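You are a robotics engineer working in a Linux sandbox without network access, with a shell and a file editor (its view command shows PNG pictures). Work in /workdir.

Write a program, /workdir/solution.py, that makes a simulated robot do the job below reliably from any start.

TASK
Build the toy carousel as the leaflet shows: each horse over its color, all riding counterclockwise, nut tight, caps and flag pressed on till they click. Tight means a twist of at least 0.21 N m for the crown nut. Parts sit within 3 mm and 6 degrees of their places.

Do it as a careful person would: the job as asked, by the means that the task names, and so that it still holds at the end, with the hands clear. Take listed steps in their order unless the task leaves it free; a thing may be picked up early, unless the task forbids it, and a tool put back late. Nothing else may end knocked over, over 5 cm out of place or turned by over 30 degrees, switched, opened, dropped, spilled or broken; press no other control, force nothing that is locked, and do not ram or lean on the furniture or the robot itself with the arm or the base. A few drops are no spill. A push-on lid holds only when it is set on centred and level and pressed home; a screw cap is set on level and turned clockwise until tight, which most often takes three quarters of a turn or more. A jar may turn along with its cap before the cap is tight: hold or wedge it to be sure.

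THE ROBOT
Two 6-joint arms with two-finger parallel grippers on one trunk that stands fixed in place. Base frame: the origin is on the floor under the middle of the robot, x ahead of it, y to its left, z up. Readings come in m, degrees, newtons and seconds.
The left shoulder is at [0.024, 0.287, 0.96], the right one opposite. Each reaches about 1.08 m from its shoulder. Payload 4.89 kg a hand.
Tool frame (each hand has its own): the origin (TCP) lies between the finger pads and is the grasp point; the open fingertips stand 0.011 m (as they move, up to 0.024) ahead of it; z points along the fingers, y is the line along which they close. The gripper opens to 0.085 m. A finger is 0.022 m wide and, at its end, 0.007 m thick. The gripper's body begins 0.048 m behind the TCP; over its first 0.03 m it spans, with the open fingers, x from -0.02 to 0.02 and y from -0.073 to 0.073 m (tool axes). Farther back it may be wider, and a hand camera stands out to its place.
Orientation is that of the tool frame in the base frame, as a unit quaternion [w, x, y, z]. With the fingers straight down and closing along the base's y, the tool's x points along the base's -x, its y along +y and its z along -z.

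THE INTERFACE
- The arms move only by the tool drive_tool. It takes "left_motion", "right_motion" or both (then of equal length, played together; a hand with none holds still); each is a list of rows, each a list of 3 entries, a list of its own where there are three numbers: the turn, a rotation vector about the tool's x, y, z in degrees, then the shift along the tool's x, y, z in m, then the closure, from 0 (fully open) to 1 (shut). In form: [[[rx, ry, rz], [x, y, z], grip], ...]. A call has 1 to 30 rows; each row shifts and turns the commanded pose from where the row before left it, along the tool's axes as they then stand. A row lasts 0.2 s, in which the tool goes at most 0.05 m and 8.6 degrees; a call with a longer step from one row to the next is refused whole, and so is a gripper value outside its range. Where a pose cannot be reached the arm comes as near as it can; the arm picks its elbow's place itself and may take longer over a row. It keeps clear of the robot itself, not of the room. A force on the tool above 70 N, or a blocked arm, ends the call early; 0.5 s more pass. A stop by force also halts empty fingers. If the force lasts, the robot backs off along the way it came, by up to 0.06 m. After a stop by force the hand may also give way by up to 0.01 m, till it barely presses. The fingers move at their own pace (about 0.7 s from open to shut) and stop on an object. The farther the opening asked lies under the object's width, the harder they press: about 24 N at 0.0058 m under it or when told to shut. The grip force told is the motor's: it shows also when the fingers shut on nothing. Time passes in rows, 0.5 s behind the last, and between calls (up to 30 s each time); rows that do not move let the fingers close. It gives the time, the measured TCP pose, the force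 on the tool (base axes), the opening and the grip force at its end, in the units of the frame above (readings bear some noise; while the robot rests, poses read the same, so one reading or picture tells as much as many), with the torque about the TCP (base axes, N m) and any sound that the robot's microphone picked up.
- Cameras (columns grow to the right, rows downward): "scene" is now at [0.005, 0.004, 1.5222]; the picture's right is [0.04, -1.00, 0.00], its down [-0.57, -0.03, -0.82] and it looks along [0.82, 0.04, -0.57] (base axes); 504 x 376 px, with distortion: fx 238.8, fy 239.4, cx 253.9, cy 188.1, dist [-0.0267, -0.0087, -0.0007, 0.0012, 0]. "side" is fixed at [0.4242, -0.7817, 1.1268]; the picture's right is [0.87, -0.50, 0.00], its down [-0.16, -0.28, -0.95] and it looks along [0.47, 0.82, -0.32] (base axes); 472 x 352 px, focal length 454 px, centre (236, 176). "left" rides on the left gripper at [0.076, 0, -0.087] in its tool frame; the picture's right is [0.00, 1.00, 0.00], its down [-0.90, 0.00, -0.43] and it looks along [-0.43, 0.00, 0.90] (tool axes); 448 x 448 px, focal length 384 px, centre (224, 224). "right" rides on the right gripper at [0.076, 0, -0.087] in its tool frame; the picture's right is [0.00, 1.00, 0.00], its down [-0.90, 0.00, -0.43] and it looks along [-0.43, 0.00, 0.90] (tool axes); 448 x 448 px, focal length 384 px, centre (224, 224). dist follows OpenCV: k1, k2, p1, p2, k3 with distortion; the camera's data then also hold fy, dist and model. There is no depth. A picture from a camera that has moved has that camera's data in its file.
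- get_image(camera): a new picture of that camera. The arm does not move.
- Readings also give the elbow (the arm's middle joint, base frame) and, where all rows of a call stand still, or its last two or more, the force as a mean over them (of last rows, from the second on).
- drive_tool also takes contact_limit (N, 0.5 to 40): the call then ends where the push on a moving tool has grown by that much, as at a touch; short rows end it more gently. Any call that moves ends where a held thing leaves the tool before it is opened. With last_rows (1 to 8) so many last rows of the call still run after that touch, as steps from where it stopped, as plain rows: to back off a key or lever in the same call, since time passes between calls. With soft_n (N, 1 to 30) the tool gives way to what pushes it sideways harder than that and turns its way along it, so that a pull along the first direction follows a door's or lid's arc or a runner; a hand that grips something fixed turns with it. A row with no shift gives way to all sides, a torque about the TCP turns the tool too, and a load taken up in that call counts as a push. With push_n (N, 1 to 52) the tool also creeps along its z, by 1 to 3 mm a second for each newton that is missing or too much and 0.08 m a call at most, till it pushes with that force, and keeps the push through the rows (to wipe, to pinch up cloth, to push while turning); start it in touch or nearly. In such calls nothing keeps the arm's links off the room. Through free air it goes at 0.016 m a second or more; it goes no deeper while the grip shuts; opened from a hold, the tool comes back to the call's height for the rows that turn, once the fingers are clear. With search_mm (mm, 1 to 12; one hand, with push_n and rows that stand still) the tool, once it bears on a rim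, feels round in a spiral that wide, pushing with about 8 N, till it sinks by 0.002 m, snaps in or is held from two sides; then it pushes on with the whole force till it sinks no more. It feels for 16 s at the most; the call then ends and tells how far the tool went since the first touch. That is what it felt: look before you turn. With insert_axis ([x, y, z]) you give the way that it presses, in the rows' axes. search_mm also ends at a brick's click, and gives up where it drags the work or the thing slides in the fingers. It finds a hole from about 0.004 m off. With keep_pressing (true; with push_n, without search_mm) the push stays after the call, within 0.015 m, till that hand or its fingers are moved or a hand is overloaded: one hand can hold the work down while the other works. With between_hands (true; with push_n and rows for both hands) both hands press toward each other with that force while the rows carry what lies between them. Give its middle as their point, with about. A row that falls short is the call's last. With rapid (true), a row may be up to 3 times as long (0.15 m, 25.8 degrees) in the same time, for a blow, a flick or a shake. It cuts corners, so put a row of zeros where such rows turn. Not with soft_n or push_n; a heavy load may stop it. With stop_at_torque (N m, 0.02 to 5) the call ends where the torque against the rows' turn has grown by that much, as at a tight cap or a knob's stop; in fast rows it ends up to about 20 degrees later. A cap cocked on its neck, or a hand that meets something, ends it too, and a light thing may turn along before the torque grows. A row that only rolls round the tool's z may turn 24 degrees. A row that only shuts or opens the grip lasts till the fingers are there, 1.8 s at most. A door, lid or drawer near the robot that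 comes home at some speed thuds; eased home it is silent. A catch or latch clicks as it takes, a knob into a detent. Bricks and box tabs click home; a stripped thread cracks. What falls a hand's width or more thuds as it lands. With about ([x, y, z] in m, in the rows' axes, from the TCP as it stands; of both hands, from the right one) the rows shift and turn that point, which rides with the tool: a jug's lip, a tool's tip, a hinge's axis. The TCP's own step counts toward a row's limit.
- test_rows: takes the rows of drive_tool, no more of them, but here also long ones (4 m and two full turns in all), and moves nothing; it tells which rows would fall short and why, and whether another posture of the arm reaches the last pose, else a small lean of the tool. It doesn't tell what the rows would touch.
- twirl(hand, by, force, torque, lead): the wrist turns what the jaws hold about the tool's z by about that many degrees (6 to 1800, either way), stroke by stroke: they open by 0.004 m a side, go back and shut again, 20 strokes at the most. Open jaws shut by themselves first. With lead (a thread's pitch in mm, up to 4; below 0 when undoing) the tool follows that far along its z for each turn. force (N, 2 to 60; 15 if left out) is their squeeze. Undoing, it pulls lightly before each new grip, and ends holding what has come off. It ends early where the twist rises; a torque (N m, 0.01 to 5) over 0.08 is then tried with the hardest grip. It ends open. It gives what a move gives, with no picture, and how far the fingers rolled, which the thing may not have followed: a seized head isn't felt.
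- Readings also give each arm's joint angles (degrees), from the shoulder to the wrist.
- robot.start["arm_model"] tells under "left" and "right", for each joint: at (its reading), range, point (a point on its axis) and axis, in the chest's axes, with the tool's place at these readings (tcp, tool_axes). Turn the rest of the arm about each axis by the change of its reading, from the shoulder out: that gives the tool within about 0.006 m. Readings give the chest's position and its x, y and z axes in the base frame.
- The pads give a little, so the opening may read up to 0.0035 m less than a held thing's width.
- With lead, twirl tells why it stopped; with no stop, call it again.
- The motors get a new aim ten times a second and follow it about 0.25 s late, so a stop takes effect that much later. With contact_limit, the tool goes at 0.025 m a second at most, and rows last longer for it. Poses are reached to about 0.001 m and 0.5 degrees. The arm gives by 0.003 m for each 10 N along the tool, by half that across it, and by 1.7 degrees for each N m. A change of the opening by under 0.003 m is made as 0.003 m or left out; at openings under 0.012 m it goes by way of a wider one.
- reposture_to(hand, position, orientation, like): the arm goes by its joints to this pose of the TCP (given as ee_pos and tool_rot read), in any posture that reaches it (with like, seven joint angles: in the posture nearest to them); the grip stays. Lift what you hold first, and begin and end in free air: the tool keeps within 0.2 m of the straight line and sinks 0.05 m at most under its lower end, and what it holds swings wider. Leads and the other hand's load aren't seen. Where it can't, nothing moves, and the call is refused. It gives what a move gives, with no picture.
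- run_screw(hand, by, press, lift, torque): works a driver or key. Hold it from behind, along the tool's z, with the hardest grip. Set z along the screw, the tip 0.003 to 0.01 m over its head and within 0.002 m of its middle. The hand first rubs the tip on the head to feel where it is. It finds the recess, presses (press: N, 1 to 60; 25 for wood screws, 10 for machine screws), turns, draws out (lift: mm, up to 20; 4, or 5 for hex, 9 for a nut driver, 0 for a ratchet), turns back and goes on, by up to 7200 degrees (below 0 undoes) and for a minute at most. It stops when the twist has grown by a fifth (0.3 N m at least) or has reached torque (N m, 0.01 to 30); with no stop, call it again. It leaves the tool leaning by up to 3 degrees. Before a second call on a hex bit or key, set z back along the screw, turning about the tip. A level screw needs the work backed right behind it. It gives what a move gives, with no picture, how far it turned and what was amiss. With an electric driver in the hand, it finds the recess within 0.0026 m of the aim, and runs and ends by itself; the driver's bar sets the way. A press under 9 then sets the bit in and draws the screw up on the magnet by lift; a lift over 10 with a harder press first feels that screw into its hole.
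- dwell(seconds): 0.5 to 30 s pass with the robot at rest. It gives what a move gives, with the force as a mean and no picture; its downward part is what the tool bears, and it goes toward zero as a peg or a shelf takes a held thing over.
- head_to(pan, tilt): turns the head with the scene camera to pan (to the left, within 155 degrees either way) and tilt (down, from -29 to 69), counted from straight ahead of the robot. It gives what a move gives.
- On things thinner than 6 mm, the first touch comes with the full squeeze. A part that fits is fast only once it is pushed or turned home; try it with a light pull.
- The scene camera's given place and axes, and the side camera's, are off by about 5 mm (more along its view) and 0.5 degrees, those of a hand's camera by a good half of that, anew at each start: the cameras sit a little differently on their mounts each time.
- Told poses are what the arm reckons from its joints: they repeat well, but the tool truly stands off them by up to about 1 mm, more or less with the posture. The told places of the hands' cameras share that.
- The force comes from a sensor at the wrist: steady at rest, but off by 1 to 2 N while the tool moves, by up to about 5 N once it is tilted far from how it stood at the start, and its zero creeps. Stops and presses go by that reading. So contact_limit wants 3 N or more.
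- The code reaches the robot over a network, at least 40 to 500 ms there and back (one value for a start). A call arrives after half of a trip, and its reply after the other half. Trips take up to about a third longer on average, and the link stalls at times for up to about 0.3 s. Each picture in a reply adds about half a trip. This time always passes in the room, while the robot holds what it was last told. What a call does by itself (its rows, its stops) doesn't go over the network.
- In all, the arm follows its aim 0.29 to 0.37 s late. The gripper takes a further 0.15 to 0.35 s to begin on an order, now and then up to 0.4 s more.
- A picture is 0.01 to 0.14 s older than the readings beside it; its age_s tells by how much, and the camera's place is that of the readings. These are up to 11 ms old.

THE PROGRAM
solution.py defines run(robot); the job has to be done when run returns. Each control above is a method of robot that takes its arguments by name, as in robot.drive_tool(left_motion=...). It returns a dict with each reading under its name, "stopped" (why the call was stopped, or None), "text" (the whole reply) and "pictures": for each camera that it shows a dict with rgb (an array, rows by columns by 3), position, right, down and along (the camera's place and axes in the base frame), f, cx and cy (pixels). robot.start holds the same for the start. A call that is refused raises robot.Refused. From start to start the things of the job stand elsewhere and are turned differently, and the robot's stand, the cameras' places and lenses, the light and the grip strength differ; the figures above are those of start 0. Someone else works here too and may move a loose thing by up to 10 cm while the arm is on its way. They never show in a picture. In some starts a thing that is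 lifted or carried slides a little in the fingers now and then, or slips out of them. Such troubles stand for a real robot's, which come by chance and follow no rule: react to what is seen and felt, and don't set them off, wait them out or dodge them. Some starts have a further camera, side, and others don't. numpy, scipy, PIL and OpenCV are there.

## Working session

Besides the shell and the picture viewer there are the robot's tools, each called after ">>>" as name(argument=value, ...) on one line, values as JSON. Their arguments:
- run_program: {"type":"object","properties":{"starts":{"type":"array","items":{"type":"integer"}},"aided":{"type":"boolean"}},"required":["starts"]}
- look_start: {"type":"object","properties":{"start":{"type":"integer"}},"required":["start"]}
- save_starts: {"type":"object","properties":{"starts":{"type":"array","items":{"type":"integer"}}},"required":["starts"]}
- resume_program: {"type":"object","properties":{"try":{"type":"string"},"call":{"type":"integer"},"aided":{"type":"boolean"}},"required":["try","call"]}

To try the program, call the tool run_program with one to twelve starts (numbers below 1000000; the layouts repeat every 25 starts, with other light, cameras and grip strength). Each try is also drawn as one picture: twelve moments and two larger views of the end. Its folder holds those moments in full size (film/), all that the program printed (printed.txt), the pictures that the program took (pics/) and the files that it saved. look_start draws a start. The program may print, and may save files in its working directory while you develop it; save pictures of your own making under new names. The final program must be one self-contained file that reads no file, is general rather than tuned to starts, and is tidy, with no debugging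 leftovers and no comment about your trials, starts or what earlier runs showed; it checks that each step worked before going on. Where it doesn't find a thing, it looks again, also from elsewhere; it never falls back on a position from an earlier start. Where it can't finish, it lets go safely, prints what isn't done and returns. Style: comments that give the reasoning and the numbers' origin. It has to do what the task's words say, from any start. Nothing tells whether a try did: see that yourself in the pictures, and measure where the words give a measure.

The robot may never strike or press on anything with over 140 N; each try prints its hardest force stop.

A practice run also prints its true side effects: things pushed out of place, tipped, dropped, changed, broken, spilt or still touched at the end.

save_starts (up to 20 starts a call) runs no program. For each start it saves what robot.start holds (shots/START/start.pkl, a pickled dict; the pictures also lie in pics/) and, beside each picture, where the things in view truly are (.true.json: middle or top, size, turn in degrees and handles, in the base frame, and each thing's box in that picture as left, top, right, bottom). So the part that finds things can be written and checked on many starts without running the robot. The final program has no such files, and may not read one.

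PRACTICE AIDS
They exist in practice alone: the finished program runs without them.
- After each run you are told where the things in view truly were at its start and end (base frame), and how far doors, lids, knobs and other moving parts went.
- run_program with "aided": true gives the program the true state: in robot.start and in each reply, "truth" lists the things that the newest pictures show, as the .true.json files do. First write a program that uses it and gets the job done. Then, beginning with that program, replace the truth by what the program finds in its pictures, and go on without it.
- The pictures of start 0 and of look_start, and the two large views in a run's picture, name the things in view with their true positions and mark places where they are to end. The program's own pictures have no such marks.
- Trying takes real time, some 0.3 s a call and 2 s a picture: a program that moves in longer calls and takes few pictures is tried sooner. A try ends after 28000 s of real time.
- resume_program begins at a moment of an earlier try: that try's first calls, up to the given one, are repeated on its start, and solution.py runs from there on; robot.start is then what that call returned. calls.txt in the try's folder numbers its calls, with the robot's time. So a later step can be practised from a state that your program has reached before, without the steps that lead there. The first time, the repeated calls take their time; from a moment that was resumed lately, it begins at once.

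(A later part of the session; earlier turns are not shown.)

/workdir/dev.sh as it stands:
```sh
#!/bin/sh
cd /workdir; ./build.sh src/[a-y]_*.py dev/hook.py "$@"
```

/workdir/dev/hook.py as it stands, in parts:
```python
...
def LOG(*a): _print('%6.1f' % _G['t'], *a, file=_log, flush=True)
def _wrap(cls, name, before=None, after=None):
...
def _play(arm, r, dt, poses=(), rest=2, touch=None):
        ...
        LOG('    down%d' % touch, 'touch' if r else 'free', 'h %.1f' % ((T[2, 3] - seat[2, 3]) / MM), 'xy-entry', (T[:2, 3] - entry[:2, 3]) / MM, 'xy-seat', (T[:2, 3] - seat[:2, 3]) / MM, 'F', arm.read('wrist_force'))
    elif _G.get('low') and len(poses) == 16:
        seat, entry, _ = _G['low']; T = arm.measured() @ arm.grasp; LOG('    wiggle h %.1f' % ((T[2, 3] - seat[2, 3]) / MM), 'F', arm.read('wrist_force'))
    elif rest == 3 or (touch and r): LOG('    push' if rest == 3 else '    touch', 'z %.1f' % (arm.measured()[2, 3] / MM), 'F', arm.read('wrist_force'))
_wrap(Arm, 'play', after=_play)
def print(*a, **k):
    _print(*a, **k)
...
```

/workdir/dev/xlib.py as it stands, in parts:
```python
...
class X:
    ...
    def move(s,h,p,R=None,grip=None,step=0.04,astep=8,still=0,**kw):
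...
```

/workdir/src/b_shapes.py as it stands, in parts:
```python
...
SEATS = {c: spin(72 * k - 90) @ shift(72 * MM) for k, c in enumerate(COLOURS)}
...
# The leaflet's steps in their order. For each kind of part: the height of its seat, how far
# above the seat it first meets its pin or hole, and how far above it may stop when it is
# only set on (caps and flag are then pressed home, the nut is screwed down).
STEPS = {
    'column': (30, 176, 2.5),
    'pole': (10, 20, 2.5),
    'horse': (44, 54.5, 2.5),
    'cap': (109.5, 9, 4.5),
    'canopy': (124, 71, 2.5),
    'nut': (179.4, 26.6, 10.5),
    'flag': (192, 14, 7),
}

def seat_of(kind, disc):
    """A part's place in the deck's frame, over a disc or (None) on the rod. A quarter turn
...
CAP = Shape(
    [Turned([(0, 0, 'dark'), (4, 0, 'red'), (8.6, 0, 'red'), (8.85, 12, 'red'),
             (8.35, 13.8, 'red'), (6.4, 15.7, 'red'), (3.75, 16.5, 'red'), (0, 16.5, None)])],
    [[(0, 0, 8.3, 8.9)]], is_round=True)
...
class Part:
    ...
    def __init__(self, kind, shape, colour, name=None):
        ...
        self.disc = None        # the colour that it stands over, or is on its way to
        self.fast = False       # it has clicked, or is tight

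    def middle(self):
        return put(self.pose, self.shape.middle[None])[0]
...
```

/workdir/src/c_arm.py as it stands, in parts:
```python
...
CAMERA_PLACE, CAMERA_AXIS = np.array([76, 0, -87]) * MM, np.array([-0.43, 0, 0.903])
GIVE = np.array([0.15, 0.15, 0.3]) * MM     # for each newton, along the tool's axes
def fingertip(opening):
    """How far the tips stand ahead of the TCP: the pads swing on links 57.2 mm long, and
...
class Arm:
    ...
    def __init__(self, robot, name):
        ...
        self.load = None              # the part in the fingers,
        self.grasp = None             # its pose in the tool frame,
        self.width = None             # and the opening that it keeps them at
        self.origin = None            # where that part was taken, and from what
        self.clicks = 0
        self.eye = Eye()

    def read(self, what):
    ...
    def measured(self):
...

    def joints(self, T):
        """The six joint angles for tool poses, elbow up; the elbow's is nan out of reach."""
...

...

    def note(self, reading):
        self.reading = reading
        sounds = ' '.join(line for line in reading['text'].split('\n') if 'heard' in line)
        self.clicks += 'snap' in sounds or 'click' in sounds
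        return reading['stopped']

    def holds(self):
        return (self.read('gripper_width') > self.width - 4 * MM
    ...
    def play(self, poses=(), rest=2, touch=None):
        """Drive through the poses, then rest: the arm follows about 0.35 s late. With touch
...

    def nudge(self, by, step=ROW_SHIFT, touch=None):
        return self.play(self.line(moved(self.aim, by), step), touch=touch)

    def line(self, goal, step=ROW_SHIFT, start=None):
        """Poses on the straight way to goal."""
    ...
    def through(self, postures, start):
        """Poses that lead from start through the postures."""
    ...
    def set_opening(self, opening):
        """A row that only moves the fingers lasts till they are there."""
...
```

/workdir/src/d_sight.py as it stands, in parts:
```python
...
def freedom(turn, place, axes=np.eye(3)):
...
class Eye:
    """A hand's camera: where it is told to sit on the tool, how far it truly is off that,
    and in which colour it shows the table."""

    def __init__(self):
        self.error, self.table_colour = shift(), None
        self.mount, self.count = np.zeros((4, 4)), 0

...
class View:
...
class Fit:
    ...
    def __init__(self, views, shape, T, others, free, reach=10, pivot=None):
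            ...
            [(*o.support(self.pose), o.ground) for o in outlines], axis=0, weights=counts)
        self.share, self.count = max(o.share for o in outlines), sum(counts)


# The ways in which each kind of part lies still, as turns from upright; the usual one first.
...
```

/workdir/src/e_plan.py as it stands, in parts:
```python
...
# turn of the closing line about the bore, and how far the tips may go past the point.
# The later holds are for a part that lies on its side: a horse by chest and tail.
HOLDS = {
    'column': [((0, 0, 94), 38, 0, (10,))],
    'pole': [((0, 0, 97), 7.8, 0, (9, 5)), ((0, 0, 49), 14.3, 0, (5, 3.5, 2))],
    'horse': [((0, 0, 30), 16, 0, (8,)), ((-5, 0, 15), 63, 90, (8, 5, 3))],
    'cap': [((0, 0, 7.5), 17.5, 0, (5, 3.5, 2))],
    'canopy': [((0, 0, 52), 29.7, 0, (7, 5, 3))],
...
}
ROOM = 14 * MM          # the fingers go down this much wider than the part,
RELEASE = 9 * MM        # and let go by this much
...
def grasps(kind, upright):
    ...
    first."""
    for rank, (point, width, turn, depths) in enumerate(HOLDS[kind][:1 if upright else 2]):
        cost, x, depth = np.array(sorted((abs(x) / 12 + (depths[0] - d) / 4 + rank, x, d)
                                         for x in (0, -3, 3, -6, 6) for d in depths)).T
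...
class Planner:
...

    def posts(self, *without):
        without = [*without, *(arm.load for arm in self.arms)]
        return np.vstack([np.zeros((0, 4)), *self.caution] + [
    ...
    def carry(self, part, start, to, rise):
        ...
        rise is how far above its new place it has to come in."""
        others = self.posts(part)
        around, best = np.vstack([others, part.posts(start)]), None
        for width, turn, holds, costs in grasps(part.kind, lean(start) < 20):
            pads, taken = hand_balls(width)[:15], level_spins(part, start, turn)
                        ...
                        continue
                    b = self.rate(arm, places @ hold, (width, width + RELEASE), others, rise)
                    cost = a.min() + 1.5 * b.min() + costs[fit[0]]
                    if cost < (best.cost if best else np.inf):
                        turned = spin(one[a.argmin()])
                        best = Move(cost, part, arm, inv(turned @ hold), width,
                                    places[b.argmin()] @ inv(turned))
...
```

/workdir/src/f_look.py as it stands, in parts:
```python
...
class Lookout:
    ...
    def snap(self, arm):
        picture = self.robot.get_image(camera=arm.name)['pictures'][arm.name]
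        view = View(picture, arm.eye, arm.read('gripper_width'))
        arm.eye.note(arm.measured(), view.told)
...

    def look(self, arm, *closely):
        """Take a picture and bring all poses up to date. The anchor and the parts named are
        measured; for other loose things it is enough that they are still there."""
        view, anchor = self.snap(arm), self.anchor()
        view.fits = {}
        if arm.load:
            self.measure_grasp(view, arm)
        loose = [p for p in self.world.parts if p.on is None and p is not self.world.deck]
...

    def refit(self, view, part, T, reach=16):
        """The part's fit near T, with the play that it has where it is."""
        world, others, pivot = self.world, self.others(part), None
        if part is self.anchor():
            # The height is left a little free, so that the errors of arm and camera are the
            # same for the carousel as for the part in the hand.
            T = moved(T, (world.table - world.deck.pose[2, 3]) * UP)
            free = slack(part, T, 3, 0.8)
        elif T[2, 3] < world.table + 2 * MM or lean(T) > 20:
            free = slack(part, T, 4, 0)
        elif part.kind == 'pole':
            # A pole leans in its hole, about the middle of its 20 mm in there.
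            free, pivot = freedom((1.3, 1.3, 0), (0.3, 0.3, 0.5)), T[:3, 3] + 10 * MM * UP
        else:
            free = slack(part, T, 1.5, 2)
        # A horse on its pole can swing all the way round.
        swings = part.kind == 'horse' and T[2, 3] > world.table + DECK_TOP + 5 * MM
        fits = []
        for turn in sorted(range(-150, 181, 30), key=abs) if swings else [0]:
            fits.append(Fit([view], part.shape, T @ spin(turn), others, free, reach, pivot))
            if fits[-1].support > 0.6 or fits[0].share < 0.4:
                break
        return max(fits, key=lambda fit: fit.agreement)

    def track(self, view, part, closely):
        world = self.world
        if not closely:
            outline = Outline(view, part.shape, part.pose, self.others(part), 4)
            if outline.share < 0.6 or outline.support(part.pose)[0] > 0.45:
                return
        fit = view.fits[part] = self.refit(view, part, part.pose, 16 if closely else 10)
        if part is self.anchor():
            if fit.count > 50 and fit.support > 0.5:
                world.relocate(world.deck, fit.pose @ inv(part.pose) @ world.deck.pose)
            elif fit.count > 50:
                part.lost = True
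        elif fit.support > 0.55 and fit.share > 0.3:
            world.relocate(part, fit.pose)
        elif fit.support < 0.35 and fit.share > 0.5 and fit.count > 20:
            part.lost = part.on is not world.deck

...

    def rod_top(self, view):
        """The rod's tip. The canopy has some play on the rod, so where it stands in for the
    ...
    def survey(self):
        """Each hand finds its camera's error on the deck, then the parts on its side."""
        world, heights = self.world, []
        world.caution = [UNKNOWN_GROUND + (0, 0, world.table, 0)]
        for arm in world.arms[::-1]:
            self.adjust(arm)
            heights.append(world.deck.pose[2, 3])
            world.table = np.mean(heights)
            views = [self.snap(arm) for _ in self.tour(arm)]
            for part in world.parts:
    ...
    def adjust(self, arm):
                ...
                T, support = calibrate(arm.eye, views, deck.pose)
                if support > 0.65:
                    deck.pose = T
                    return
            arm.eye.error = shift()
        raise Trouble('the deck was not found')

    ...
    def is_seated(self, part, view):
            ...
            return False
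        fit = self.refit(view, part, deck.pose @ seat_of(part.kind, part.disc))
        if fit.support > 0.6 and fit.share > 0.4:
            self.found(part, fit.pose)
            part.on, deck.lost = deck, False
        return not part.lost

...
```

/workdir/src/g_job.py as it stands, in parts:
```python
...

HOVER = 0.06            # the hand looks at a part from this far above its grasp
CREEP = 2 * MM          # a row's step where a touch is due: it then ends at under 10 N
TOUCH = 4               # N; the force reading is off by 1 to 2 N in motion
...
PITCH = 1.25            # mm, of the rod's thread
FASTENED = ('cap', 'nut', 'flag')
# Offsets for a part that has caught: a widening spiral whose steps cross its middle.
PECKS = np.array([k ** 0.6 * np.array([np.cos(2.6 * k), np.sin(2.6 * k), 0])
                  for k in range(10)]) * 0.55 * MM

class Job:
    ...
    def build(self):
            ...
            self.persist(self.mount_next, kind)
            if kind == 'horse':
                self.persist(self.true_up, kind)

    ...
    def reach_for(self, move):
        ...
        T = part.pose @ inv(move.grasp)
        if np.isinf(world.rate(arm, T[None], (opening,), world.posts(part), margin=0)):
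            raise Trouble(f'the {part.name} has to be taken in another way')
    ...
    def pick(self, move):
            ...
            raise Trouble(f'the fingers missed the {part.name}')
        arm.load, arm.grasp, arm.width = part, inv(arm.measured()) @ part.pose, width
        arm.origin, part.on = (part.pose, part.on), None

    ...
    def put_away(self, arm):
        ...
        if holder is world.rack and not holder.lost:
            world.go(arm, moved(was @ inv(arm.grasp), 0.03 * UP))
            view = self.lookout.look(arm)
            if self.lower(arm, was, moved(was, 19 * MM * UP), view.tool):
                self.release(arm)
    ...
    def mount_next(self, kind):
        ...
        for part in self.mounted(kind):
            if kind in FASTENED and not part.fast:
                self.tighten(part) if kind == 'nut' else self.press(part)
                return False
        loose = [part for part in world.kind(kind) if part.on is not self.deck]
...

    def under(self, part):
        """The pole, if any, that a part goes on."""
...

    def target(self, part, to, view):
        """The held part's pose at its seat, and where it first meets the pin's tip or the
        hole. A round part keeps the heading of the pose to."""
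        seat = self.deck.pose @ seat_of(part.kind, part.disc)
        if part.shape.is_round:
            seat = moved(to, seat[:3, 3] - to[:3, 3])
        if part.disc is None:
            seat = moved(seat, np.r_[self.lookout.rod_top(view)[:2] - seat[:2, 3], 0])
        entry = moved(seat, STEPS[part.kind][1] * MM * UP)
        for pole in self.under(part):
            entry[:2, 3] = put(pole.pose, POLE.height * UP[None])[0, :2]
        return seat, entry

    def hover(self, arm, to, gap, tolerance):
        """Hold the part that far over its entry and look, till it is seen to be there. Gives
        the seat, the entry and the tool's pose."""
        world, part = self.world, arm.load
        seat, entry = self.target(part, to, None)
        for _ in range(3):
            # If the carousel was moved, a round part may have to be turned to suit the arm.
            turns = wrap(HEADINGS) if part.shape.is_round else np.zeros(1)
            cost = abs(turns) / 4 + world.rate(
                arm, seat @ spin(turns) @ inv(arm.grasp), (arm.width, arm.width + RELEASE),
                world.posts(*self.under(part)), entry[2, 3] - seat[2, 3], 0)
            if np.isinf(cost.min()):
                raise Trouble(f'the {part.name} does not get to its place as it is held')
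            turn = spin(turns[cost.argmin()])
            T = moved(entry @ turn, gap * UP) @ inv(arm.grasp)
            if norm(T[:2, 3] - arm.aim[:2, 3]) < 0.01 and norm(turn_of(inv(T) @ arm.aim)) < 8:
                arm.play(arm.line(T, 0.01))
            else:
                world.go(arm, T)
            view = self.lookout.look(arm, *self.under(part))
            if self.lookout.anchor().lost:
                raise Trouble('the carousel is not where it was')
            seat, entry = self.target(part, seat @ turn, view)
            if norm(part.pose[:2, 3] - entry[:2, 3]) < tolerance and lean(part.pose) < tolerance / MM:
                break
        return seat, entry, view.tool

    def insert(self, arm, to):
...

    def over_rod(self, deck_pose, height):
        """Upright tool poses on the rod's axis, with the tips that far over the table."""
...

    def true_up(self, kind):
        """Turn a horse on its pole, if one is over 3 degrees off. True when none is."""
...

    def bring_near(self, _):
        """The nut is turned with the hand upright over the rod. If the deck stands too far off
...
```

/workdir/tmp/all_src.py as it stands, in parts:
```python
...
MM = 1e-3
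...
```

View /workdir/tmp/a.png

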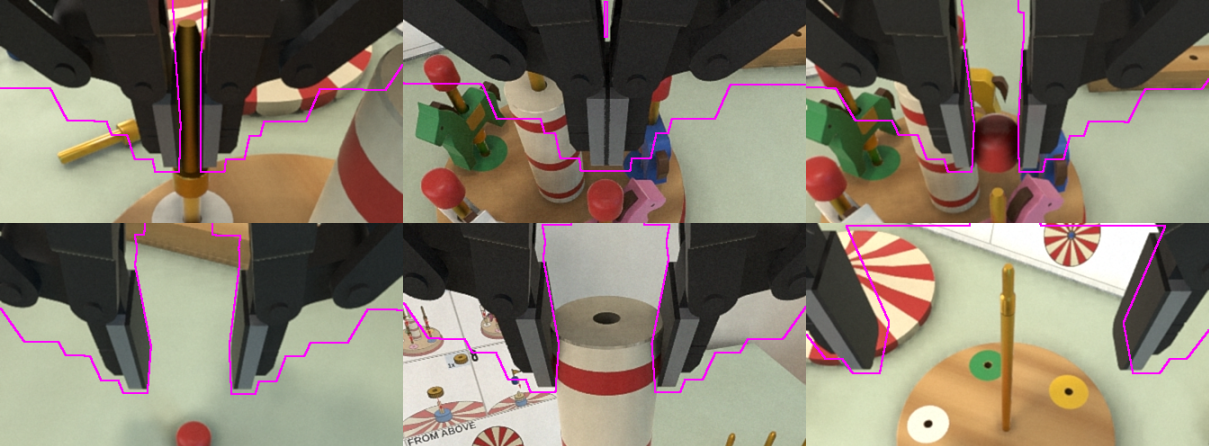

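```bash
cd /workdir; cp -r src src_v1; python - <<'E'
def sub(p,a,b,n=1):
    s=open(p).read(); assert s.count(a)==n,(p,a,s.count(a)); open(p,'w').write(s.replace(a,b))
# ---- shapes
p='src/b_shapes.py'
sub(p,"""# above the seat it first meets its pin or hole, and how far above it may stop when it is
# only set on (caps and flag are then pressed home, the nut is screwed down).
STEPS = {
    'column': (30, 176, 2.5),
    'pole': (10, 20, 2.5),
    'horse': (44, 54.5, 2.5),
    'cap': (109.5, 9, 4.5),
    'canopy': (124, 71, 2.5),
    'nut': (179.4, 26.6, 10.5),
    'flag': (192, 14, 7),
}""","""# above the seat it first meets its pin or hole, and how far above it stops when it is only
# set on (caps and flag are then pressed home, the nut is screwed down).
STEPS = {
    'column': (30, 176, 0),
    'pole': (10, 20, 0),
    'horse': (44, 54.5, 0),
    'cap': (109, 9.5, 2),
    'canopy': (124, 71, 0),
    'nut': (179.4, 26.6, 7.5),
    'flag': (192, 14, 3),
}""")
sub(p,"""        self.fast = False       # it has clicked, or is tight
""","""        self.fast = False       # it has clicked, or is tight
        self.nudges = 0         # how often it was set right in its place
""")
# ---- arm
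p='src/c_arm.py'
sub(p,"""        self.grasp = None             # its pose in the tool frame,
        self.width = None             # and the opening that it keeps them at
""","""        self.grasp = None             # its pose in the tool frame,
        self.taken = None             # that pose as it was when the fingers shut,
        self.width = None             # and the opening that it keeps them at
""")
sub(p,"""    def nudge(self, by""","""    def feel_for_hole(self):
        \"\"\"The robot's own spiral search, straight down; the grip stays shut.\"\"\"
        self.note(self.robot.drive_tool(
            **{self.name + '_motion': [[[0, 0, 0], [0, 0, 0], 1]] * 3},
            push_n=10, search_mm=5, insert_axis=(-self.aim[2, :3]).tolist()))
        self.aim = self.measured()
        if not self.holds():
            raise Trouble(f'the {self.load.name} slipped out of the fingers')

    def nudge(self, by""")
# ---- sight
p='src/d_sight.py'
sub(p,"""        self.error, self.table_colour = shift(), None
""","""        self.error, self.table_colour, self.table_height = shift(), None, None
""")
sub(p,"""    \"\"\"A hand's camera: where it is told to sit on the tool, how far it truly is off that,
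    and in which colour it shows the table.\"\"\"""","""    \"\"\"A hand's camera: where it is told to sit on the tool, how far it truly is off that,
    and in which colour and at which height it shows the table.\"\"\"""")
sub(p,"""        self.share, self.count = max(o.share for o in outlines), sum(counts)
""","""        self.share, self.count = max(o.share for o in outlines), sum(counts)
        self.strain = norm(x)       # how far it went from the guess, in units of free
""")
# ---- plan
p='src/e_plan.py'
sub(p,"""# The later holds are for a part that lies on its side: a horse by chest and tail.
HOLDS = {
    'column': [((0, 0, 94), 38, 0, (10,))],
    'pole': [((0, 0, 97), 7.8, 0, (9, 5)), ((0, 0, 49), 14.3, 0, (5, 3.5, 2))],
    'horse': [((0, 0, 30), 16, 0, (8,)), ((-5, 0, 15), 63, 90, (8, 5, 3))],
""","""# The first hold is the best: a pole along the pads' whole length doesn't turn in them.
HOLDS = {
    'column': [((0, 0, 94), 38, 0, (10,))],
    'pole': [((0, 0, 77), 7.8, 0, (17,)), ((0, 0, 93), 7.8, 0, (12,))],
    'horse': [((0, 0, 30), 16, 0, (8,))],
""")
sub(p,"""ROOM = 14 * MM """,""" LYINGHOLDS
ROOM = 14 * MM """.replace(" LYINGHOLDS","""# Further holds for a part on its side: a pole by its collar, a horse by chest and tail.
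LYING_HOLDS = {
    'pole': [((0, 0, 97), 7.8, 0, (9, 5)), ((0, 0, 49), 14.3, 0, (5, 3.5, 2))],
    'horse': [((-5, 0, 15), 63, 90, (8, 5, 3))],
}"""))
sub(p,"""    for rank, (point, width, turn, depths) in enumerate(HOLDS[kind][:1 if upright else 2]):
        cost, x, depth = np.array(sorted((abs(x) / 12 + (depths[0] - d) / 4 + rank, x, d)""",
"""    holds = HOLDS[kind] + ([] if upright else LYING_HOLDS.get(kind, []))
    for rank, (point, width, turn, depths) in enumerate(holds):
        cost, x, depth = np.array(sorted((abs(x) / 12 + (depths[0] - d) / 4 + 3 * (rank > 0), x, d)""")
sub(p,"""    def posts(self, *without):
""","""    def pole_at(self, T):
        \"\"\"The mounted pole that a part at T is on, in a list; it passes between the fingers.\"\"\"
        return [pole for pole in self.kind('pole')
                if pole.on is self.deck and norm(pole.pose[:2, 3] - T[:2, 3]) < 0.01]

    def posts(self, *without):
""")
sub(p,"""        others = self.posts(part)
        around, best = np.vstack([others, part.posts(start)]), None
""","""        others = self.posts(part, *self.pole_at(to))
        around, best = np.vstack([self.posts(part, *self.pole_at(start)), part.posts(start)]), None
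""")
sub(p,"""                    b = self.rate(arm, places @ hold, (width, width + RELEASE), others, rise)
""","""                    b = self.rate(arm, places @ hold, (width, width + RELEASE), others, rise)
                    if part.kind == 'cap':
                        # Seen along its horse, a pole's tip is hidden or hard to make out.
                        b += 3 * ((places @ hold)[:, :3, 1] @ to[:3, 1]) ** 8
""")
# ---- look
p='src/f_look.py'
sub(p,"""        view, anchor = self.snap(arm), self.anchor()
        view.fits = {}
        if arm.load:
""","""        self.set_level(arm)
        view, anchor = self.snap(arm), self.anchor()
        view.fits = {}
        if arm.load:
""")
sub(p,"""    def look(self, arm, *closely):""","""    def set_level(self, arm):
        \"\"\"The arms' heights differ by a millimetre or two; all go by the one at work.\"\"\"
        world = self.world
        for part in world.parts:
            if part.pose is not None:
                part.pose = moved(part.pose, (arm.eye.table_height - world.table) * UP)
        world.table = arm.eye.table_height

    def look(self, arm, *closely):""")
a=open(p).read(); i=a.index("    def refit(self"); j=a.index("    def rod_top(")
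a=a[:i]+'''    def refit(self, view, part, T, reach=16):
        """The part's fit near T, with the play that it has where it is. One picture tells
        little along its line of sight, so heights are taken from what the part rests on."""
        world, others, pivot = self.world, self.others(part), None
        if part is self.anchor():
            # This height is left a little free, so that the errors of arm and camera are
            # the same for the carousel as for the part in the hand.
            T = moved(T, (world.table - world.deck.pose[2, 3]) * UP)
            free = slack(part, T, 3, 0.8)
        elif part.on is world.rack:
            free, pivot = freedom((1.3, 1.3, 0), (0.5, 0.5, 0)), T[:3, 3]
        elif part.on is world.deck:
            seat = world.deck.pose @ seat_of(part.kind, part.disc)
            T = moved(stood_up(T), np.r_[seat[:2, 3] - T[:2, 3], 0])
            free = slack(part, T, 0.7, 1.5 * (part.kind == 'nut'))
            if part.disc:
                # A pole leans by up to 3 degrees in its hole, with all that is on it.
                free = freedom((1.5, 1.5, 8 * has_heading(part, T)), (0.4, 0.4, 0))
                pivot = (world.deck.pose @ SEATS[part.disc])[:3, 3] + 20 * MM * UP
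        else:
            free = slack(part, T, 4, 0)
        # A horse on its pole can swing all the way round.
        swings = part.kind == 'horse' and part.on is world.deck
        fits = []
        for turn in sorted(range(-150, 181, 30), key=abs) if swings else [0]:
            fits.append(Fit([view], part.shape, T @ spin(turn), others, free, reach, pivot))
            if fits[-1].support > 0.6 or fits[0].share < 0.4:
                break
        return max(fits, key=lambda fit: fit.agreement)

    def track(self, view, part, closely):
        world = self.world
        if not closely:
            outline = Outline(view, part.shape, part.pose, self.others(part), 4)
            if outline.share < 0.6 or outline.support(part.pose)[0] > 0.45:
                return
        fit = view.fits[part] = self.refit(view, part, part.pose, 16 if closely else 10)
        if part is self.anchor():
            if fit.support > (0.5 if fit.count > 50 else 0.85) and fit.count > 20:
                world.relocate(world.deck, fit.pose @ inv(part.pose) @ world.deck.pose)
            elif fit.support < 0.5 and fit.count > 50:
                part.lost = True
        elif fit.support > 0.55 and fit.share > 0.3:
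            world.relocate(part, fit.pose)
        elif fit.support < 0.35 and fit.share > 0.5 and fit.count > 20:
            part.lost = part.on is not world.deck

    def measure_grasp(self, view, arm):
        """Where the held part truly is: as it was taken, or else slid down and turned about
        the closing line. A held pole mirrors what lies under it, so it is placed by feel."""
        part, closing = arm.load, view.tool[:3, 1]
        axes = np.transpose([np.cross(closing, UP), closing, UP])
        others, fits = self.others(part), []
        for slid in (0, 4, 11) if part.kind != 'pole' else ():
            free = freedom((0.5, 5 if slid else 1.5, 0.7), (0.7, 0.5, 3 if slid else 0.5), axes)
            fits.append(Fit([view], part.shape, moved(view.tool @ arm.taken, -slid * MM * UP),
                            others, free, 16, view.tool[:3, 3]))
            if fits[-1].support > 0.65 and fits[-1].strain < 3.5:
                break
        best = max(fits, key=lambda fit: fit.agreement - fit.strain ** 2 / 200, default=None)
        if best:
            view.fits[part] = best
        if best and best.support > 0.5:
            arm.grasp = inv(view.tool) @ best.pose
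        self.world.relocate(part, view.tool @ arm.grasp)

'''+a[j:]
open(p,'w').write(a)
sub(p,"""        world, heights = self.world, []
        world.caution""","""        world = self.world
        world.caution""")
sub(p,"""            self.adjust(arm)
            heights.append(world.deck.pose[2, 3])
            world.table = np.mean(heights)
""","""            self.adjust(arm)
""")
sub(p,"""                if support > 0.65:
                    deck.pose = T
                    return""","""                if support > 0.65:
                    arm.eye.table_height = T[2, 3]
                    self.set_level(arm)
                    deck.pose = T
                    return""")
sub(p,"""        fit = self.refit(view, part, deck.pose @ seat_of(part.kind, part.disc))
        if fit.support > 0.6 and fit.share > 0.4:
            self.found(part, fit.pose)
            part.on, deck.lost = deck, False
        return not part.lost""","""        part.on = deck
        fit = self.refit(view, part, self.world.set_on(part))
        if fit.support > 0.6 and fit.share > 0.4:
            self.found(part, fit.pose)
        else:
            part.on = None
        return not part.lost""")
p='src/e_plan.py'
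sub(p,"""    def pole_at(self, T):""","""    def set_on(self, part):
        \"\"\"A part's pose on the carousel: at its seat, or short of it if it is not yet fast.\"\"\"
        short = 0 if part.fast else STEPS[part.kind][2] * MM
        return self.deck.pose @ seat_of(part.kind, part.disc) @ shift(z=short)

    def pole_at(self, T):""")
E
grep -n "is_seated" -A12 src/f_look.py | tail -16
```

```text
261-                return
262-        raise Trouble(f'the {part.name} was not found')
263-
264:    def is_seated(self, part, view):
265-        """A part that slipped when it was on its pin already has slid down to its seat."""
266-        deck = self.world.deck
267-        if part.kind not in STEPS or norm(part.pose[:2, 3] - deck.pose[:2, 3]) > 0.1:
268-            return False
269-        part.on = deck
270-        fit = self.refit(view, part, self.world.set_on(part))
271-        if fit.support > 0.6 and fit.share > 0.4:
272-            self.found(part, fit.pose)
273-        else:
274-            part.on = None
275-        return not part.lost
276-
```

```bash
cd /workdir; python - <<'E'
def sub(p,a,b,n=1):
    s=open(p).read(); assert s.count(a)==n,(p,a,s.count(a)); open(p,'w').write(s.replace(a,b))
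p='src/f_look.py'
sub(p,"""            self.found(part, fit.pose)
        else:
            part.on = None
        return not part.lost""","""            part.pose, part.lost, part.fallen, deck.lost = fit.pose, False, False, False
        else:
            part.on = None
        return not part.lost""")
p='src/g_job.py'
sub(p,"""            if kind == 'horse':
                self.persist(self.true_up, kind)""","""            if kind in ('horse', 'cap'):
                self.persist(self.true_up, kind)""")
sub(p,"""        if np.isinf(world.rate(arm, T[None], (opening,), world.posts(part), margin=0)):""",
"""        posts = world.posts(part, *world.pole_at(part.pose))
        if np.isinf(world.rate(arm, T[None], (opening,), posts, margin=0)):""")
sub(p,"""        arm.load, arm.grasp, arm.width = part, inv(arm.measured()) @ part.pose, width
""","""        # The pads centre the part and square it up; what is left of the arm's error is a
        # turn about the closing line and a shift across it.
        error = inv(arm.measured()) @ part.pose @ inv(move.grasp)
        arm.taken = pose(turn_of(error) * (0, 1, 0), error[:3, 3] * (1, 0, 1)) @ move.grasp
        arm.load, arm.grasp, arm.width = part, arm.taken, width
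""")
sub(p,"""            world.go(arm, moved(was @ inv(arm.grasp), 0.03 * UP))
            view = self.lookout.look(arm)
            if self.lower(arm, was, moved(was, 19 * MM * UP), view.tool):""",
"""            world.go(arm, moved(was @ inv(arm.grasp), 0.04 * UP))
            view = self.lookout.look(arm)
            if not holder.lost and self.lower(arm, was, moved(was, 19 * MM * UP), view.tool):""")
a=open(p).read(); i=a.index("    def under(self"); j=a.index("    def over_rod(")
a=a[:i]+'''    def target(self, part, to, view):
        """The held part's pose at its seat, and where it first meets the pin's tip or the
        hole. A round part keeps the heading of the pose to."""
        seat = self.deck.pose @ seat_of(part.kind, part.disc)
        if part.shape.is_round:
            seat = moved(to, seat[:3, 3] - to[:3, 3])
        if part.disc is None:
            seat = moved(seat, np.r_[self.lookout.rod_top(view)[:2] - seat[:2, 3], 0])
        entry = moved(seat, STEPS[part.kind][1] * MM * UP)
        for pole in self.world.pole_at(seat):
            entry[:2, 3] = put(pole.pose, POLE.height * UP[None])[0, :2]
        return seat, entry

    def hover(self, arm, to):
        """Hold the part over its entry, so high that the pin still shows past it, and look
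        till it is seen to be there. Gives the seat, the entry and the tool's pose."""
        world, part = self.world, arm.load
        seat, entry = self.target(part, to, None)
        for _ in range(4):
            # If the carousel was moved, a round part may have to be turned to suit the arm.
            turns = wrap(HEADINGS) if part.shape.is_round else np.zeros(1)
            cost = abs(turns) / 4 + world.rate(
                arm, seat @ spin(turns) @ inv(arm.grasp), (arm.width, arm.width + RELEASE),
                world.posts(*world.pole_at(seat)), entry[2, 3] - seat[2, 3], 0)
            if np.isinf(cost.min()):
                raise Trouble(f'the {part.name} does not get to its place as it is held')
            turn = spin(turns[cost.argmin()])
            T = moved(entry @ turn, ABOVE * UP) @ inv(arm.grasp)
            if norm(T[:2, 3] - arm.aim[:2, 3]) < 0.01 and norm(turn_of(inv(T) @ arm.aim)) < 8:
                arm.play(arm.line(T, 0.01))
            else:
                world.go(arm, T)
            view = self.lookout.look(arm, *world.pole_at(seat))
            if self.lookout.anchor().lost:
                raise Trouble('the carousel is not where it was')
            seat, entry = self.target(part, seat @ turn, view)
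            if (norm(part.pose[:2, 3] - entry[:2, 3]) < 3 * MM
                    and norm(turn_of(inv(part.pose) @ entry)) < 1.5):
                break
        return seat, entry, view.tool

    def insert(self, arm, to):
        part, clicks = arm.load, arm.clicks
        for _ in range(3):
            to, entry, tool = self.hover(arm, to)
            if self.lower(arm, to, entry, tool):
                break
        else:
            raise Trouble(f'the {part.name} does not go on')
        if part.kind in PRESSED and arm.clicks == clicks:
            # Held, it stays level and its pole upright; at about 20 N the fingers slide.
            self.push(arm, 22, 5 * MM)
        self.release(arm)
        part.on, part.fast = self.deck, arm.clicks > clicks
        part.pose = moved(to, (self.world.set_on(part)[2, 3] - to[2, 3]) * UP)
        self.confirm(arm, part)

    def lower(self, arm, seat, entry, tool):
        """Bring the held part from over entry down to its seat; True if it got there, else
        it is drawn back. tool is the tool's pose, as the last picture told it."""
        kind, depth = arm.load.kind, entry[2, 3] - seat[2, 3]
        start = moved(arm.aim, entry[:3, 3] - (tool @ arm.grasp)[:3, 3])
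        if not self.engage(arm, start, entry[2, 3], min(depth + 2 * MM, 8 * MM)):
            arm.play(arm.line(moved(start, ABOVE * UP), 0.005))
            return False
        # A leaning pole is met at its tip, and then drawn upright.
        if norm(seat[:2, 3] - entry[:2, 3]) > 0.5 * MM:
            arm.nudge(np.r_[seat[:2, 3] - entry[:2, 3], 0], CREEP)
        line, rest = arm.aim, STEPS[kind][2] * MM
        for limit in (10, 12, 14, 14, 16, 16):
            # A long part rubs on its pin with up to 8 N, and may catch on the rod's steps.
            if arm.height(seat) < rest + 2.5 * MM:
                return True
            goal = moved(line, (arm.aim[2, 3] - line[2, 3] - arm.height(seat) - 2 * MM) * UP)
            arm.play(arm.line(goal, CREEP), touch=limit if depth > 0.03 else limit - 4)
            if arm.height(seat) > rest + 2.5 * MM:
                # Rubbed to and fro under a light push, it drops as it crosses the middle.
                arm.play([moved(arm.aim, by - 1.5 * MM * UP) for by in (*PECKS[1:8] / 1.6, 0 * UP)
                          for _ in range(2)])
        # It may only have slid in the fingers; from so near, its own weight takes it home.
        if arm.height(seat) < min(depth - 3 * MM, 14 * MM):
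            return True
        arm.nudge((ABOVE - arm.height(entry)) * UP, 0.005)
        return False

    def engage(self, arm, start, level, depth):
        """Get the held part's mouth over its pin, or the pole into its hole. At the tool pose
        start it should just touch, at that level. The eyes place it only to about 1 mm."""
        def is_on(limit):
            goal = moved(here, -depth * UP)
            arm.play(arm.line(goal, CREEP), touch=limit)
            return (arm.measured() @ arm.grasp)[2, 3] < level - 3 * MM

        arm.play(arm.line(moved(start, np.r_[0, 0, arm.aim[2, 3] - start[2, 3]]))
                 + arm.line(moved(start, 14 * MM * UP)), rest=0)
        for offset in PECKS:
            here = moved(start, offset)
            arm.play([moved(here, np.r_[0, 0, arm.aim[2, 3] - here[2, 3]])], rest=0)
            if is_on(TOUCH):
                return True
        return False

'''+a[j:]
open('/tmp/draft.py','w').write(a)
E
echo ok
```

```text
ok
```

```bash
cd /workdir; python - <<'E'
def sub(p,a,b,n=1):
    s=open(p).read(); assert s.count(a)==n,(p,a,s.count(a)); open(p,'w').write(s.replace(a,b))
a=open('/tmp/draft.py').read()
i=a.index("    def insert(self"); j=a.index("    def over_rod(")
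a=a[:i]+'''    def insert(self, arm, to):
        part = arm.load
        part.clicks = self.clicks()
        for _ in range(3):
            to, entry, tool = self.hover(arm, to)
            if self.lower(arm, to, entry, tool):
                break
        else:
            raise Trouble(f'the {part.name} does not go on')
        if part.kind in PRESSED:
            # Held, it stays level and its pole upright; at about 20 N the fingers slide.
            self.push(arm, part, 20, 5 * MM)
        self.release(arm)
        part.on, part.tries = self.deck, 0
        part.pose = moved(to, (self.world.set_on(part)[2, 3] - to[2, 3]) * UP)
        self.confirm(arm, part)

    def lower(self, arm, seat, entry, tool):
        """Bring the held part from over its entry down to its seat; True if it got there,
        else it is drawn back. tool is the tool's pose as the last picture told it."""
        depth, rest = entry[2, 3] - seat[2, 3], STEPS[arm.load.kind][2] * MM
        if self.engage(arm, moved(arm.aim, entry[:3, 3] - (tool @ arm.grasp)[:3, 3]), entry):
            # A leaning pole is met at its tip, and then drawn upright.
            if norm(seat[:2, 3] - entry[:2, 3]) > 0.5 * MM:
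                arm.nudge(np.r_[seat[:2, 3] - entry[:2, 3], 0], CREEP)
            # A long part rubs on its pin with up to 8 N, and may catch on the rod's steps.
            for attempt, limit in enumerate((6, 8, 10, 10, 12, 12)):
                if arm.height(seat) < rest + 2.5 * MM:
                    return True
                if attempt:
                    # Rubbed to and fro under a light push, it drops as it crosses the middle.
                    arm.play([moved(arm.aim, 0.65 * by - 1.5 * MM * UP)
                              for by in np.repeat(PECKS[7::-1], 2, axis=0)])
                arm.nudge(-(arm.height(seat) + 2 * MM) * UP, CREEP, limit + 4 * (depth > 0.03))
            # It may only have slid in the fingers; from so near, its weight takes it home.
            if arm.height(seat) < min(depth - 3 * MM, 14 * MM):
                return True
        arm.nudge((ABOVE - arm.height(entry)) * UP, 5 * MM)
        return False

    def engage(self, arm, start, entry):
        """Get the held part's bore over its pin, or a pole into its hole. By the pictures it
        is at its entry when the tool is at start, but they err by up to 2 mm."""
        def sinks(limit):
            arm.nudge((start[2, 3] - 8 * MM - arm.aim[2, 3]) * UP, CREEP, limit)
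            return arm.height(entry) < -3 * MM

        kind = arm.load.kind
        for attempt, offset in enumerate(PECKS):
            arm.nudge(np.r_[(start[:3, 3] + offset - arm.aim[:3, 3])[:2], 0], 0.01)
            if sinks(TOUCH):
                return True
            early = arm.height(entry)
            if early > 12 * MM:
                return False
            if early > 1 * MM and attempt == 0:
                # It hangs lower than was thought. If it was seen in the fingers, it is that
                # much farther along the camera's line of sight.
                sight = (arm.aim @ arm.grasp)[:3, 3] - put(arm.aim, CAMERA_PLACE[None])[0]
                by = -early * (UP if kind == 'pole' else sight / sight[2])
                arm.taken = arm.grasp = inv(arm.aim) @ moved(arm.aim @ arm.grasp, by)
                start = moved(start, -by)
            if kind in SEARCHED:
                # A firmer push comes first: it may be on the slope of the mouth already.
                if not sinks(2 * TOUCH):
                    arm.feel_for_hole()
                return arm.height(entry) < -3 * MM
            # It is lifted for each new try, since rubbing would only drag a pole along.
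            arm.nudge(3 * MM * UP)
        return False

    def confirm(self, arm, part):
        """See that a part which was let go sits where it should."""
        arm.play(arm.through(self.world.climb(arm, arm.aim, 0.045)[1:], arm.aim))
        fit = self.lookout.look(arm, part).fits.get(part)
        if fit and fit.share > 0.5 and fit.support < 0.3 and fit.count > 15:
            part.on, part.lost, part.fallen, part.fast = None, True, True, False
            raise Trouble(f'the {part.name} did not stay in its place')

    # -- Making fast ----------------------------------------------------------------------

    def clicks(self):
        return sum(arm.clicks for arm in self.world.arms)

    def push(self, arm, part, most, travel):
        """Press down, harder step by step, till the part clicks, the force is the most
        allowed or the hand has gone so far."""
        # The arm gives twice as much along the tool as across it. The aim allows for that and
        # keeps the hand in its place, for a pole under load leans wherever it is let.
        step = arm.aim[:3, :3] @ (GIVE * -8 * arm.aim[2, :3])
        start = arm.read('ee_pos')
        for _ in range(16):
            gone, force = start - arm.read('ee_pos'), arm.read('wrist_force') - arm.idle_force
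            part.fast = self.clicks() > part.clicks
            if part.fast or force[2] > most or gone[2] > travel:
                return
            arm.play([moved(arm.aim, step + 0.7 * gone * (1, 1, 0))], rest=3)

    def press(self, part):
        """Push a cap or the flag home with the fingertips. On the flag they stand 7 mm
        apart, astride its staff and pennant."""
        world, is_flag = self.world, part.kind == 'flag'
        opening, top = (7 * MM, 16.6 * MM) if is_flag else (0.0, CAP.height)
        headings = bearing(part.pose[:2, 0]) + (np.array([0, 180]) if is_flag else HEADINGS)
        # A leaning hand bears with the lower edge of its tips, which are 22 mm wide.
        T = np.concatenate([tool_at((0, 0, top), headings, tilt)
                            @ shift(np.sign(tilt) * 10.5 * MM, 0, -fingertip(opening))
                            for tilt in (0, *range(10, 50, 5), -10, -20, -30)])
        posts = world.posts(part, *world.pole_at(part.pose))
        best = world.best_pose(moved(T, part.pose[:3, 3]), (opening,), posts, 0.03)
        if best is None:
            raise Trouble(f'no hand gets at the {part.name}')
        arm, T, before = *best, part.pose[:3, 3]
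        world.go(arm, moved(T, 0.035 * UP), opening)
        self.lookout.look(arm, part)
        if self.lookout.anchor().lost or norm(part.pose[:3, 3] - before) > 8 * MM:
            return
        arm.play(arm.line(moved(T, part.pose[:3, 3] - before + 8 * MM * UP), 0.01), rest=4)
        if arm.nudge(-16 * MM * UP, CREEP, TOUCH):
            self.push(arm, part, HARDEST, 8 * MM)
        self.confirm(arm, part)
        part.fast = self.clicks() > part.clicks

'''+a[j:]
i=a.index("    def true_up(self"); j=a.index("    def bring_near(")
a=a[:i]+'''    def true_up(self, _):
        """Set a horse or a cap right, with its pole, if it is over 3 degrees or 2 mm off (the
        job allows 6 and 3). True when none is."""
        world, parts = self.world, self.mounted('cap') + self.mounted('horse')
        arm = self.lookout.show(self.deck.pose[:3, 3] + 0.07 * UP, 0.27, 0, -20)
        if arm:
            self.lookout.look(arm, *parts)
        for part in parts:
            to = world.set_on(part)
            if part.shape.is_round:
                to = moved(stood_up(part.pose), to[:3, 3] - part.pose[:3, 3])
            off = norm(part.middle() - put(to, part.shape.middle[None])[0])
            is_off = off > 2 * MM or abs(turn_of(inv(part.pose) @ to)[2]) > 3
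            move = is_off and part.nudges < 2 and world.carry(part, part.pose, to, 0)
            if move:
                part.nudges += 1
                self.reach_for(move)
                move.arm.set_opening(0)
                move.arm.play(np.array(move.arm.line(to, CREEP, part.pose)) @ inv(move.grasp))
                move.arm.set_opening(move.width + RELEASE)
                part.pose = to
                self.confirm(move.arm, part)
                return False
        return True

'''+a[j:]
p='src/g_job.py'; open(p,'w').write(a)
sub(p,"""FASTENED = ('cap', 'nut', 'flag')
""","""PRESSED = ('cap', 'flag')
FASTENED = (*PRESSED, 'nut')
SEARCHED = ('pole', 'nut', 'flag')      # these are held stiffly enough to be rubbed about
""")
sub(p,"""HOVER = 0.06            # the hand looks at a part from this far above its grasp
""","""HOVER = 0.06            # the hand looks at a part from this far above its grasp,
ABOVE = 0.025           # and at a pin with the part held this far above it
""")
sub(p,"""for k in range(10)]) * 0.55 * MM""","""for k in range(10)]) * 0.9 * MM""")
sub(p,"""            if kind in FASTENED and not part.fast:
                self.tighten(part) if kind == 'nut' else self.press(part)
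                return False""","""            if kind in FASTENED and not part.fast and part.tries < (7 if kind == 'nut' else 3):
                part.tries += 1
                self.tighten(part) if kind == 'nut' else self.press(part)
                return False""")
sub(p,"""        if np.isinf(world.rate(arm, T[None], (opening,), posts, margin=0)):""","""        if np.isinf(world.rate(arm, T[None], (opening,), posts, margin=0)):""")
p='src/b_shapes.py'
sub(p,"""        self.nudges = 0         # how often it was set right in its place
""","""        self.clicks = 0         # how many clicks had been heard before it was put on
        self.tries = 0          # how often it was pressed or turned since then,
        self.nudges = 0         # and how often it was set right
""")
p='src/c_arm.py'
sub(p,"""        self.clicks = 0
        self.eye""","""        self.idle_force = np.zeros(3)     # what the wrist read when the hand was last free
        self.clicks = 0
        self.eye""")
sub(p,"""    def joints(self, T):""","""    def height(self, T):
        \"\"\"How far the held part is above the pose T.\"\"\"
        return (self.measured() @ self.grasp)[2, 3] - T[2, 3]

    def joints(self, T):""")
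sub(p,"""    def note(self, reading):
        self.reading = reading
        sounds = ' '.join(line for line in reading['text'].split('\\n') if 'heard' in line)
        self.clicks += 'snap' in sounds or 'click' in sounds
        return reading['stopped']
""","""    def listen(self, reply):
        sounds = ' '.join(line for line in reply['text'].split('\\n') if 'heard' in line)
        self.clicks += 'snap' in sounds or 'click' in sounds
        return reply

    def note(self, reading):
        self.reading = self.listen(reading)
        return reading['stopped']
""")
p='src/f_look.py'
sub(p,"""        picture = self.robot.get_image(camera=arm.name)['pictures'][arm.name]
""","""        picture = arm.listen(self.robot.get_image(camera=arm.name))['pictures'][arm.name]
        arm.idle_force = arm.read('wrist_force')
""")
p='dev/hook.py'
sub(p,"""elif _G.get('low') and len(poses) == 16:""","""elif _G.get('low') and len(poses) == 16 and not touch:""")
s=open(p).read().replace("_wrap(Arm, 'play', after=_play)","_wrap(Arm, 'play', after=_play)\n_wrap(Arm, 'feel_for_hole', after=lambda a, r, dt: LOG('    search h %.1f' % (a.height(_G['low'][0]) / MM)))"); open(p,'w').write(s)
E
grep -n "self.under\|pole_at\|ABOVE" src/g_job.py | head -20; sed -n 1,20p src/g_job.py; cat tmp/mock0.py | head -70
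```

```text
8:ABOVE = 0.025           # and at a pin with the part held this far above it
75:        posts = world.posts(part, *world.pole_at(part.pose))
207:        for pole in self.world.pole_at(seat):
221:                world.posts(*world.pole_at(seat)), entry[2, 3] - seat[2, 3], 0)
225:            T = moved(entry @ turn, ABOVE * UP) @ inv(arm.grasp)
230:            view = self.lookout.look(arm, *world.pole_at(seat))
276:        arm.nudge((ABOVE - arm.height(entry)) * UP, 5 * MM)
347:        posts = world.posts(part, *world.pole_at(part.pose))


# ---------------------------------------------------------------------------------------
# The job.
# ---------------------------------------------------------------------------------------

HOVER = 0.06            # the hand looks at a part from this far above its grasp,
ABOVE = 0.025           # and at a pin with the part held this far above it
CREEP = 2 * MM          # a row's step where a touch is due: it then ends at under 10 N
TOUCH = 4               # N; the force reading is off by 1 to 2 N in motion
HARDEST = 56            # N; push fits take 45 N at the most
TWIST = 0.3             # N m; well over the 0.21 asked, as the reading is off by about 0.05
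PITCH = 1.25            # mm, of the rod's thread
PRESSED = ('cap', 'flag')
FASTENED = (*PRESSED, 'nut')
SEARCHED = ('pole', 'nut', 'flag')      # these are held stiffly enough to be rubbed about
# Offsets for a part that has caught: a widening spiral whose steps cross its middle.
PECKS = np.array([k ** 0.6 * np.array([np.cos(2.6 * k), np.sin(2.6 * k), 0])
                  for k in range(10)]) * 0.9 * MM

import sys,os; sys.path.insert(0,'/workdir/tmp'); import lay
exec(open('/workdir/solution.py').read())
os.makedirs('/workdir/tmp/m',exist_ok=True); os.chdir('/workdir/tmp/m')
class Mock:
    def __init__(s,n):
        s.start=lay.robot(n).start; s.start['truth']=lay.truth_of(n); s.r=dict(s.start); s.T={h:Arm(s,h).aim for h in('left','right')}; s.rows=0
    def drive_tool(s,**k):
        for h in s.T:
            for t,p,g in k.get(h+'_motion',[]):
                assert norm(np.array(t))<8.6 and norm(np.array(p))<0.05
                s.T[h]=s.T[h]@pose(t,p); s.r['time_s']+=0.2; s.r[h+'_gripper_width']=max(0.04,0.085*(1-g))
            s.r[h+'_ee_pos']=s.T[h][:3,3]; s.r[h+'_tool_rot']=np.roll(Rotation.from_matrix(s.T[h][:3,:3]).as_quat(),1)
        s.r['time_s']+=0.7; return dict(s.r)
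    def get_image(s,camera): return dict(pictures=s.start['pictures'],truth=s.start['truth'])
    def dwell(s,seconds): return s.r
import time;t=time.time(); m=Mock(int(sys.argv[1])); run(m); print(m.r['time_s'],time.time()-t)
```

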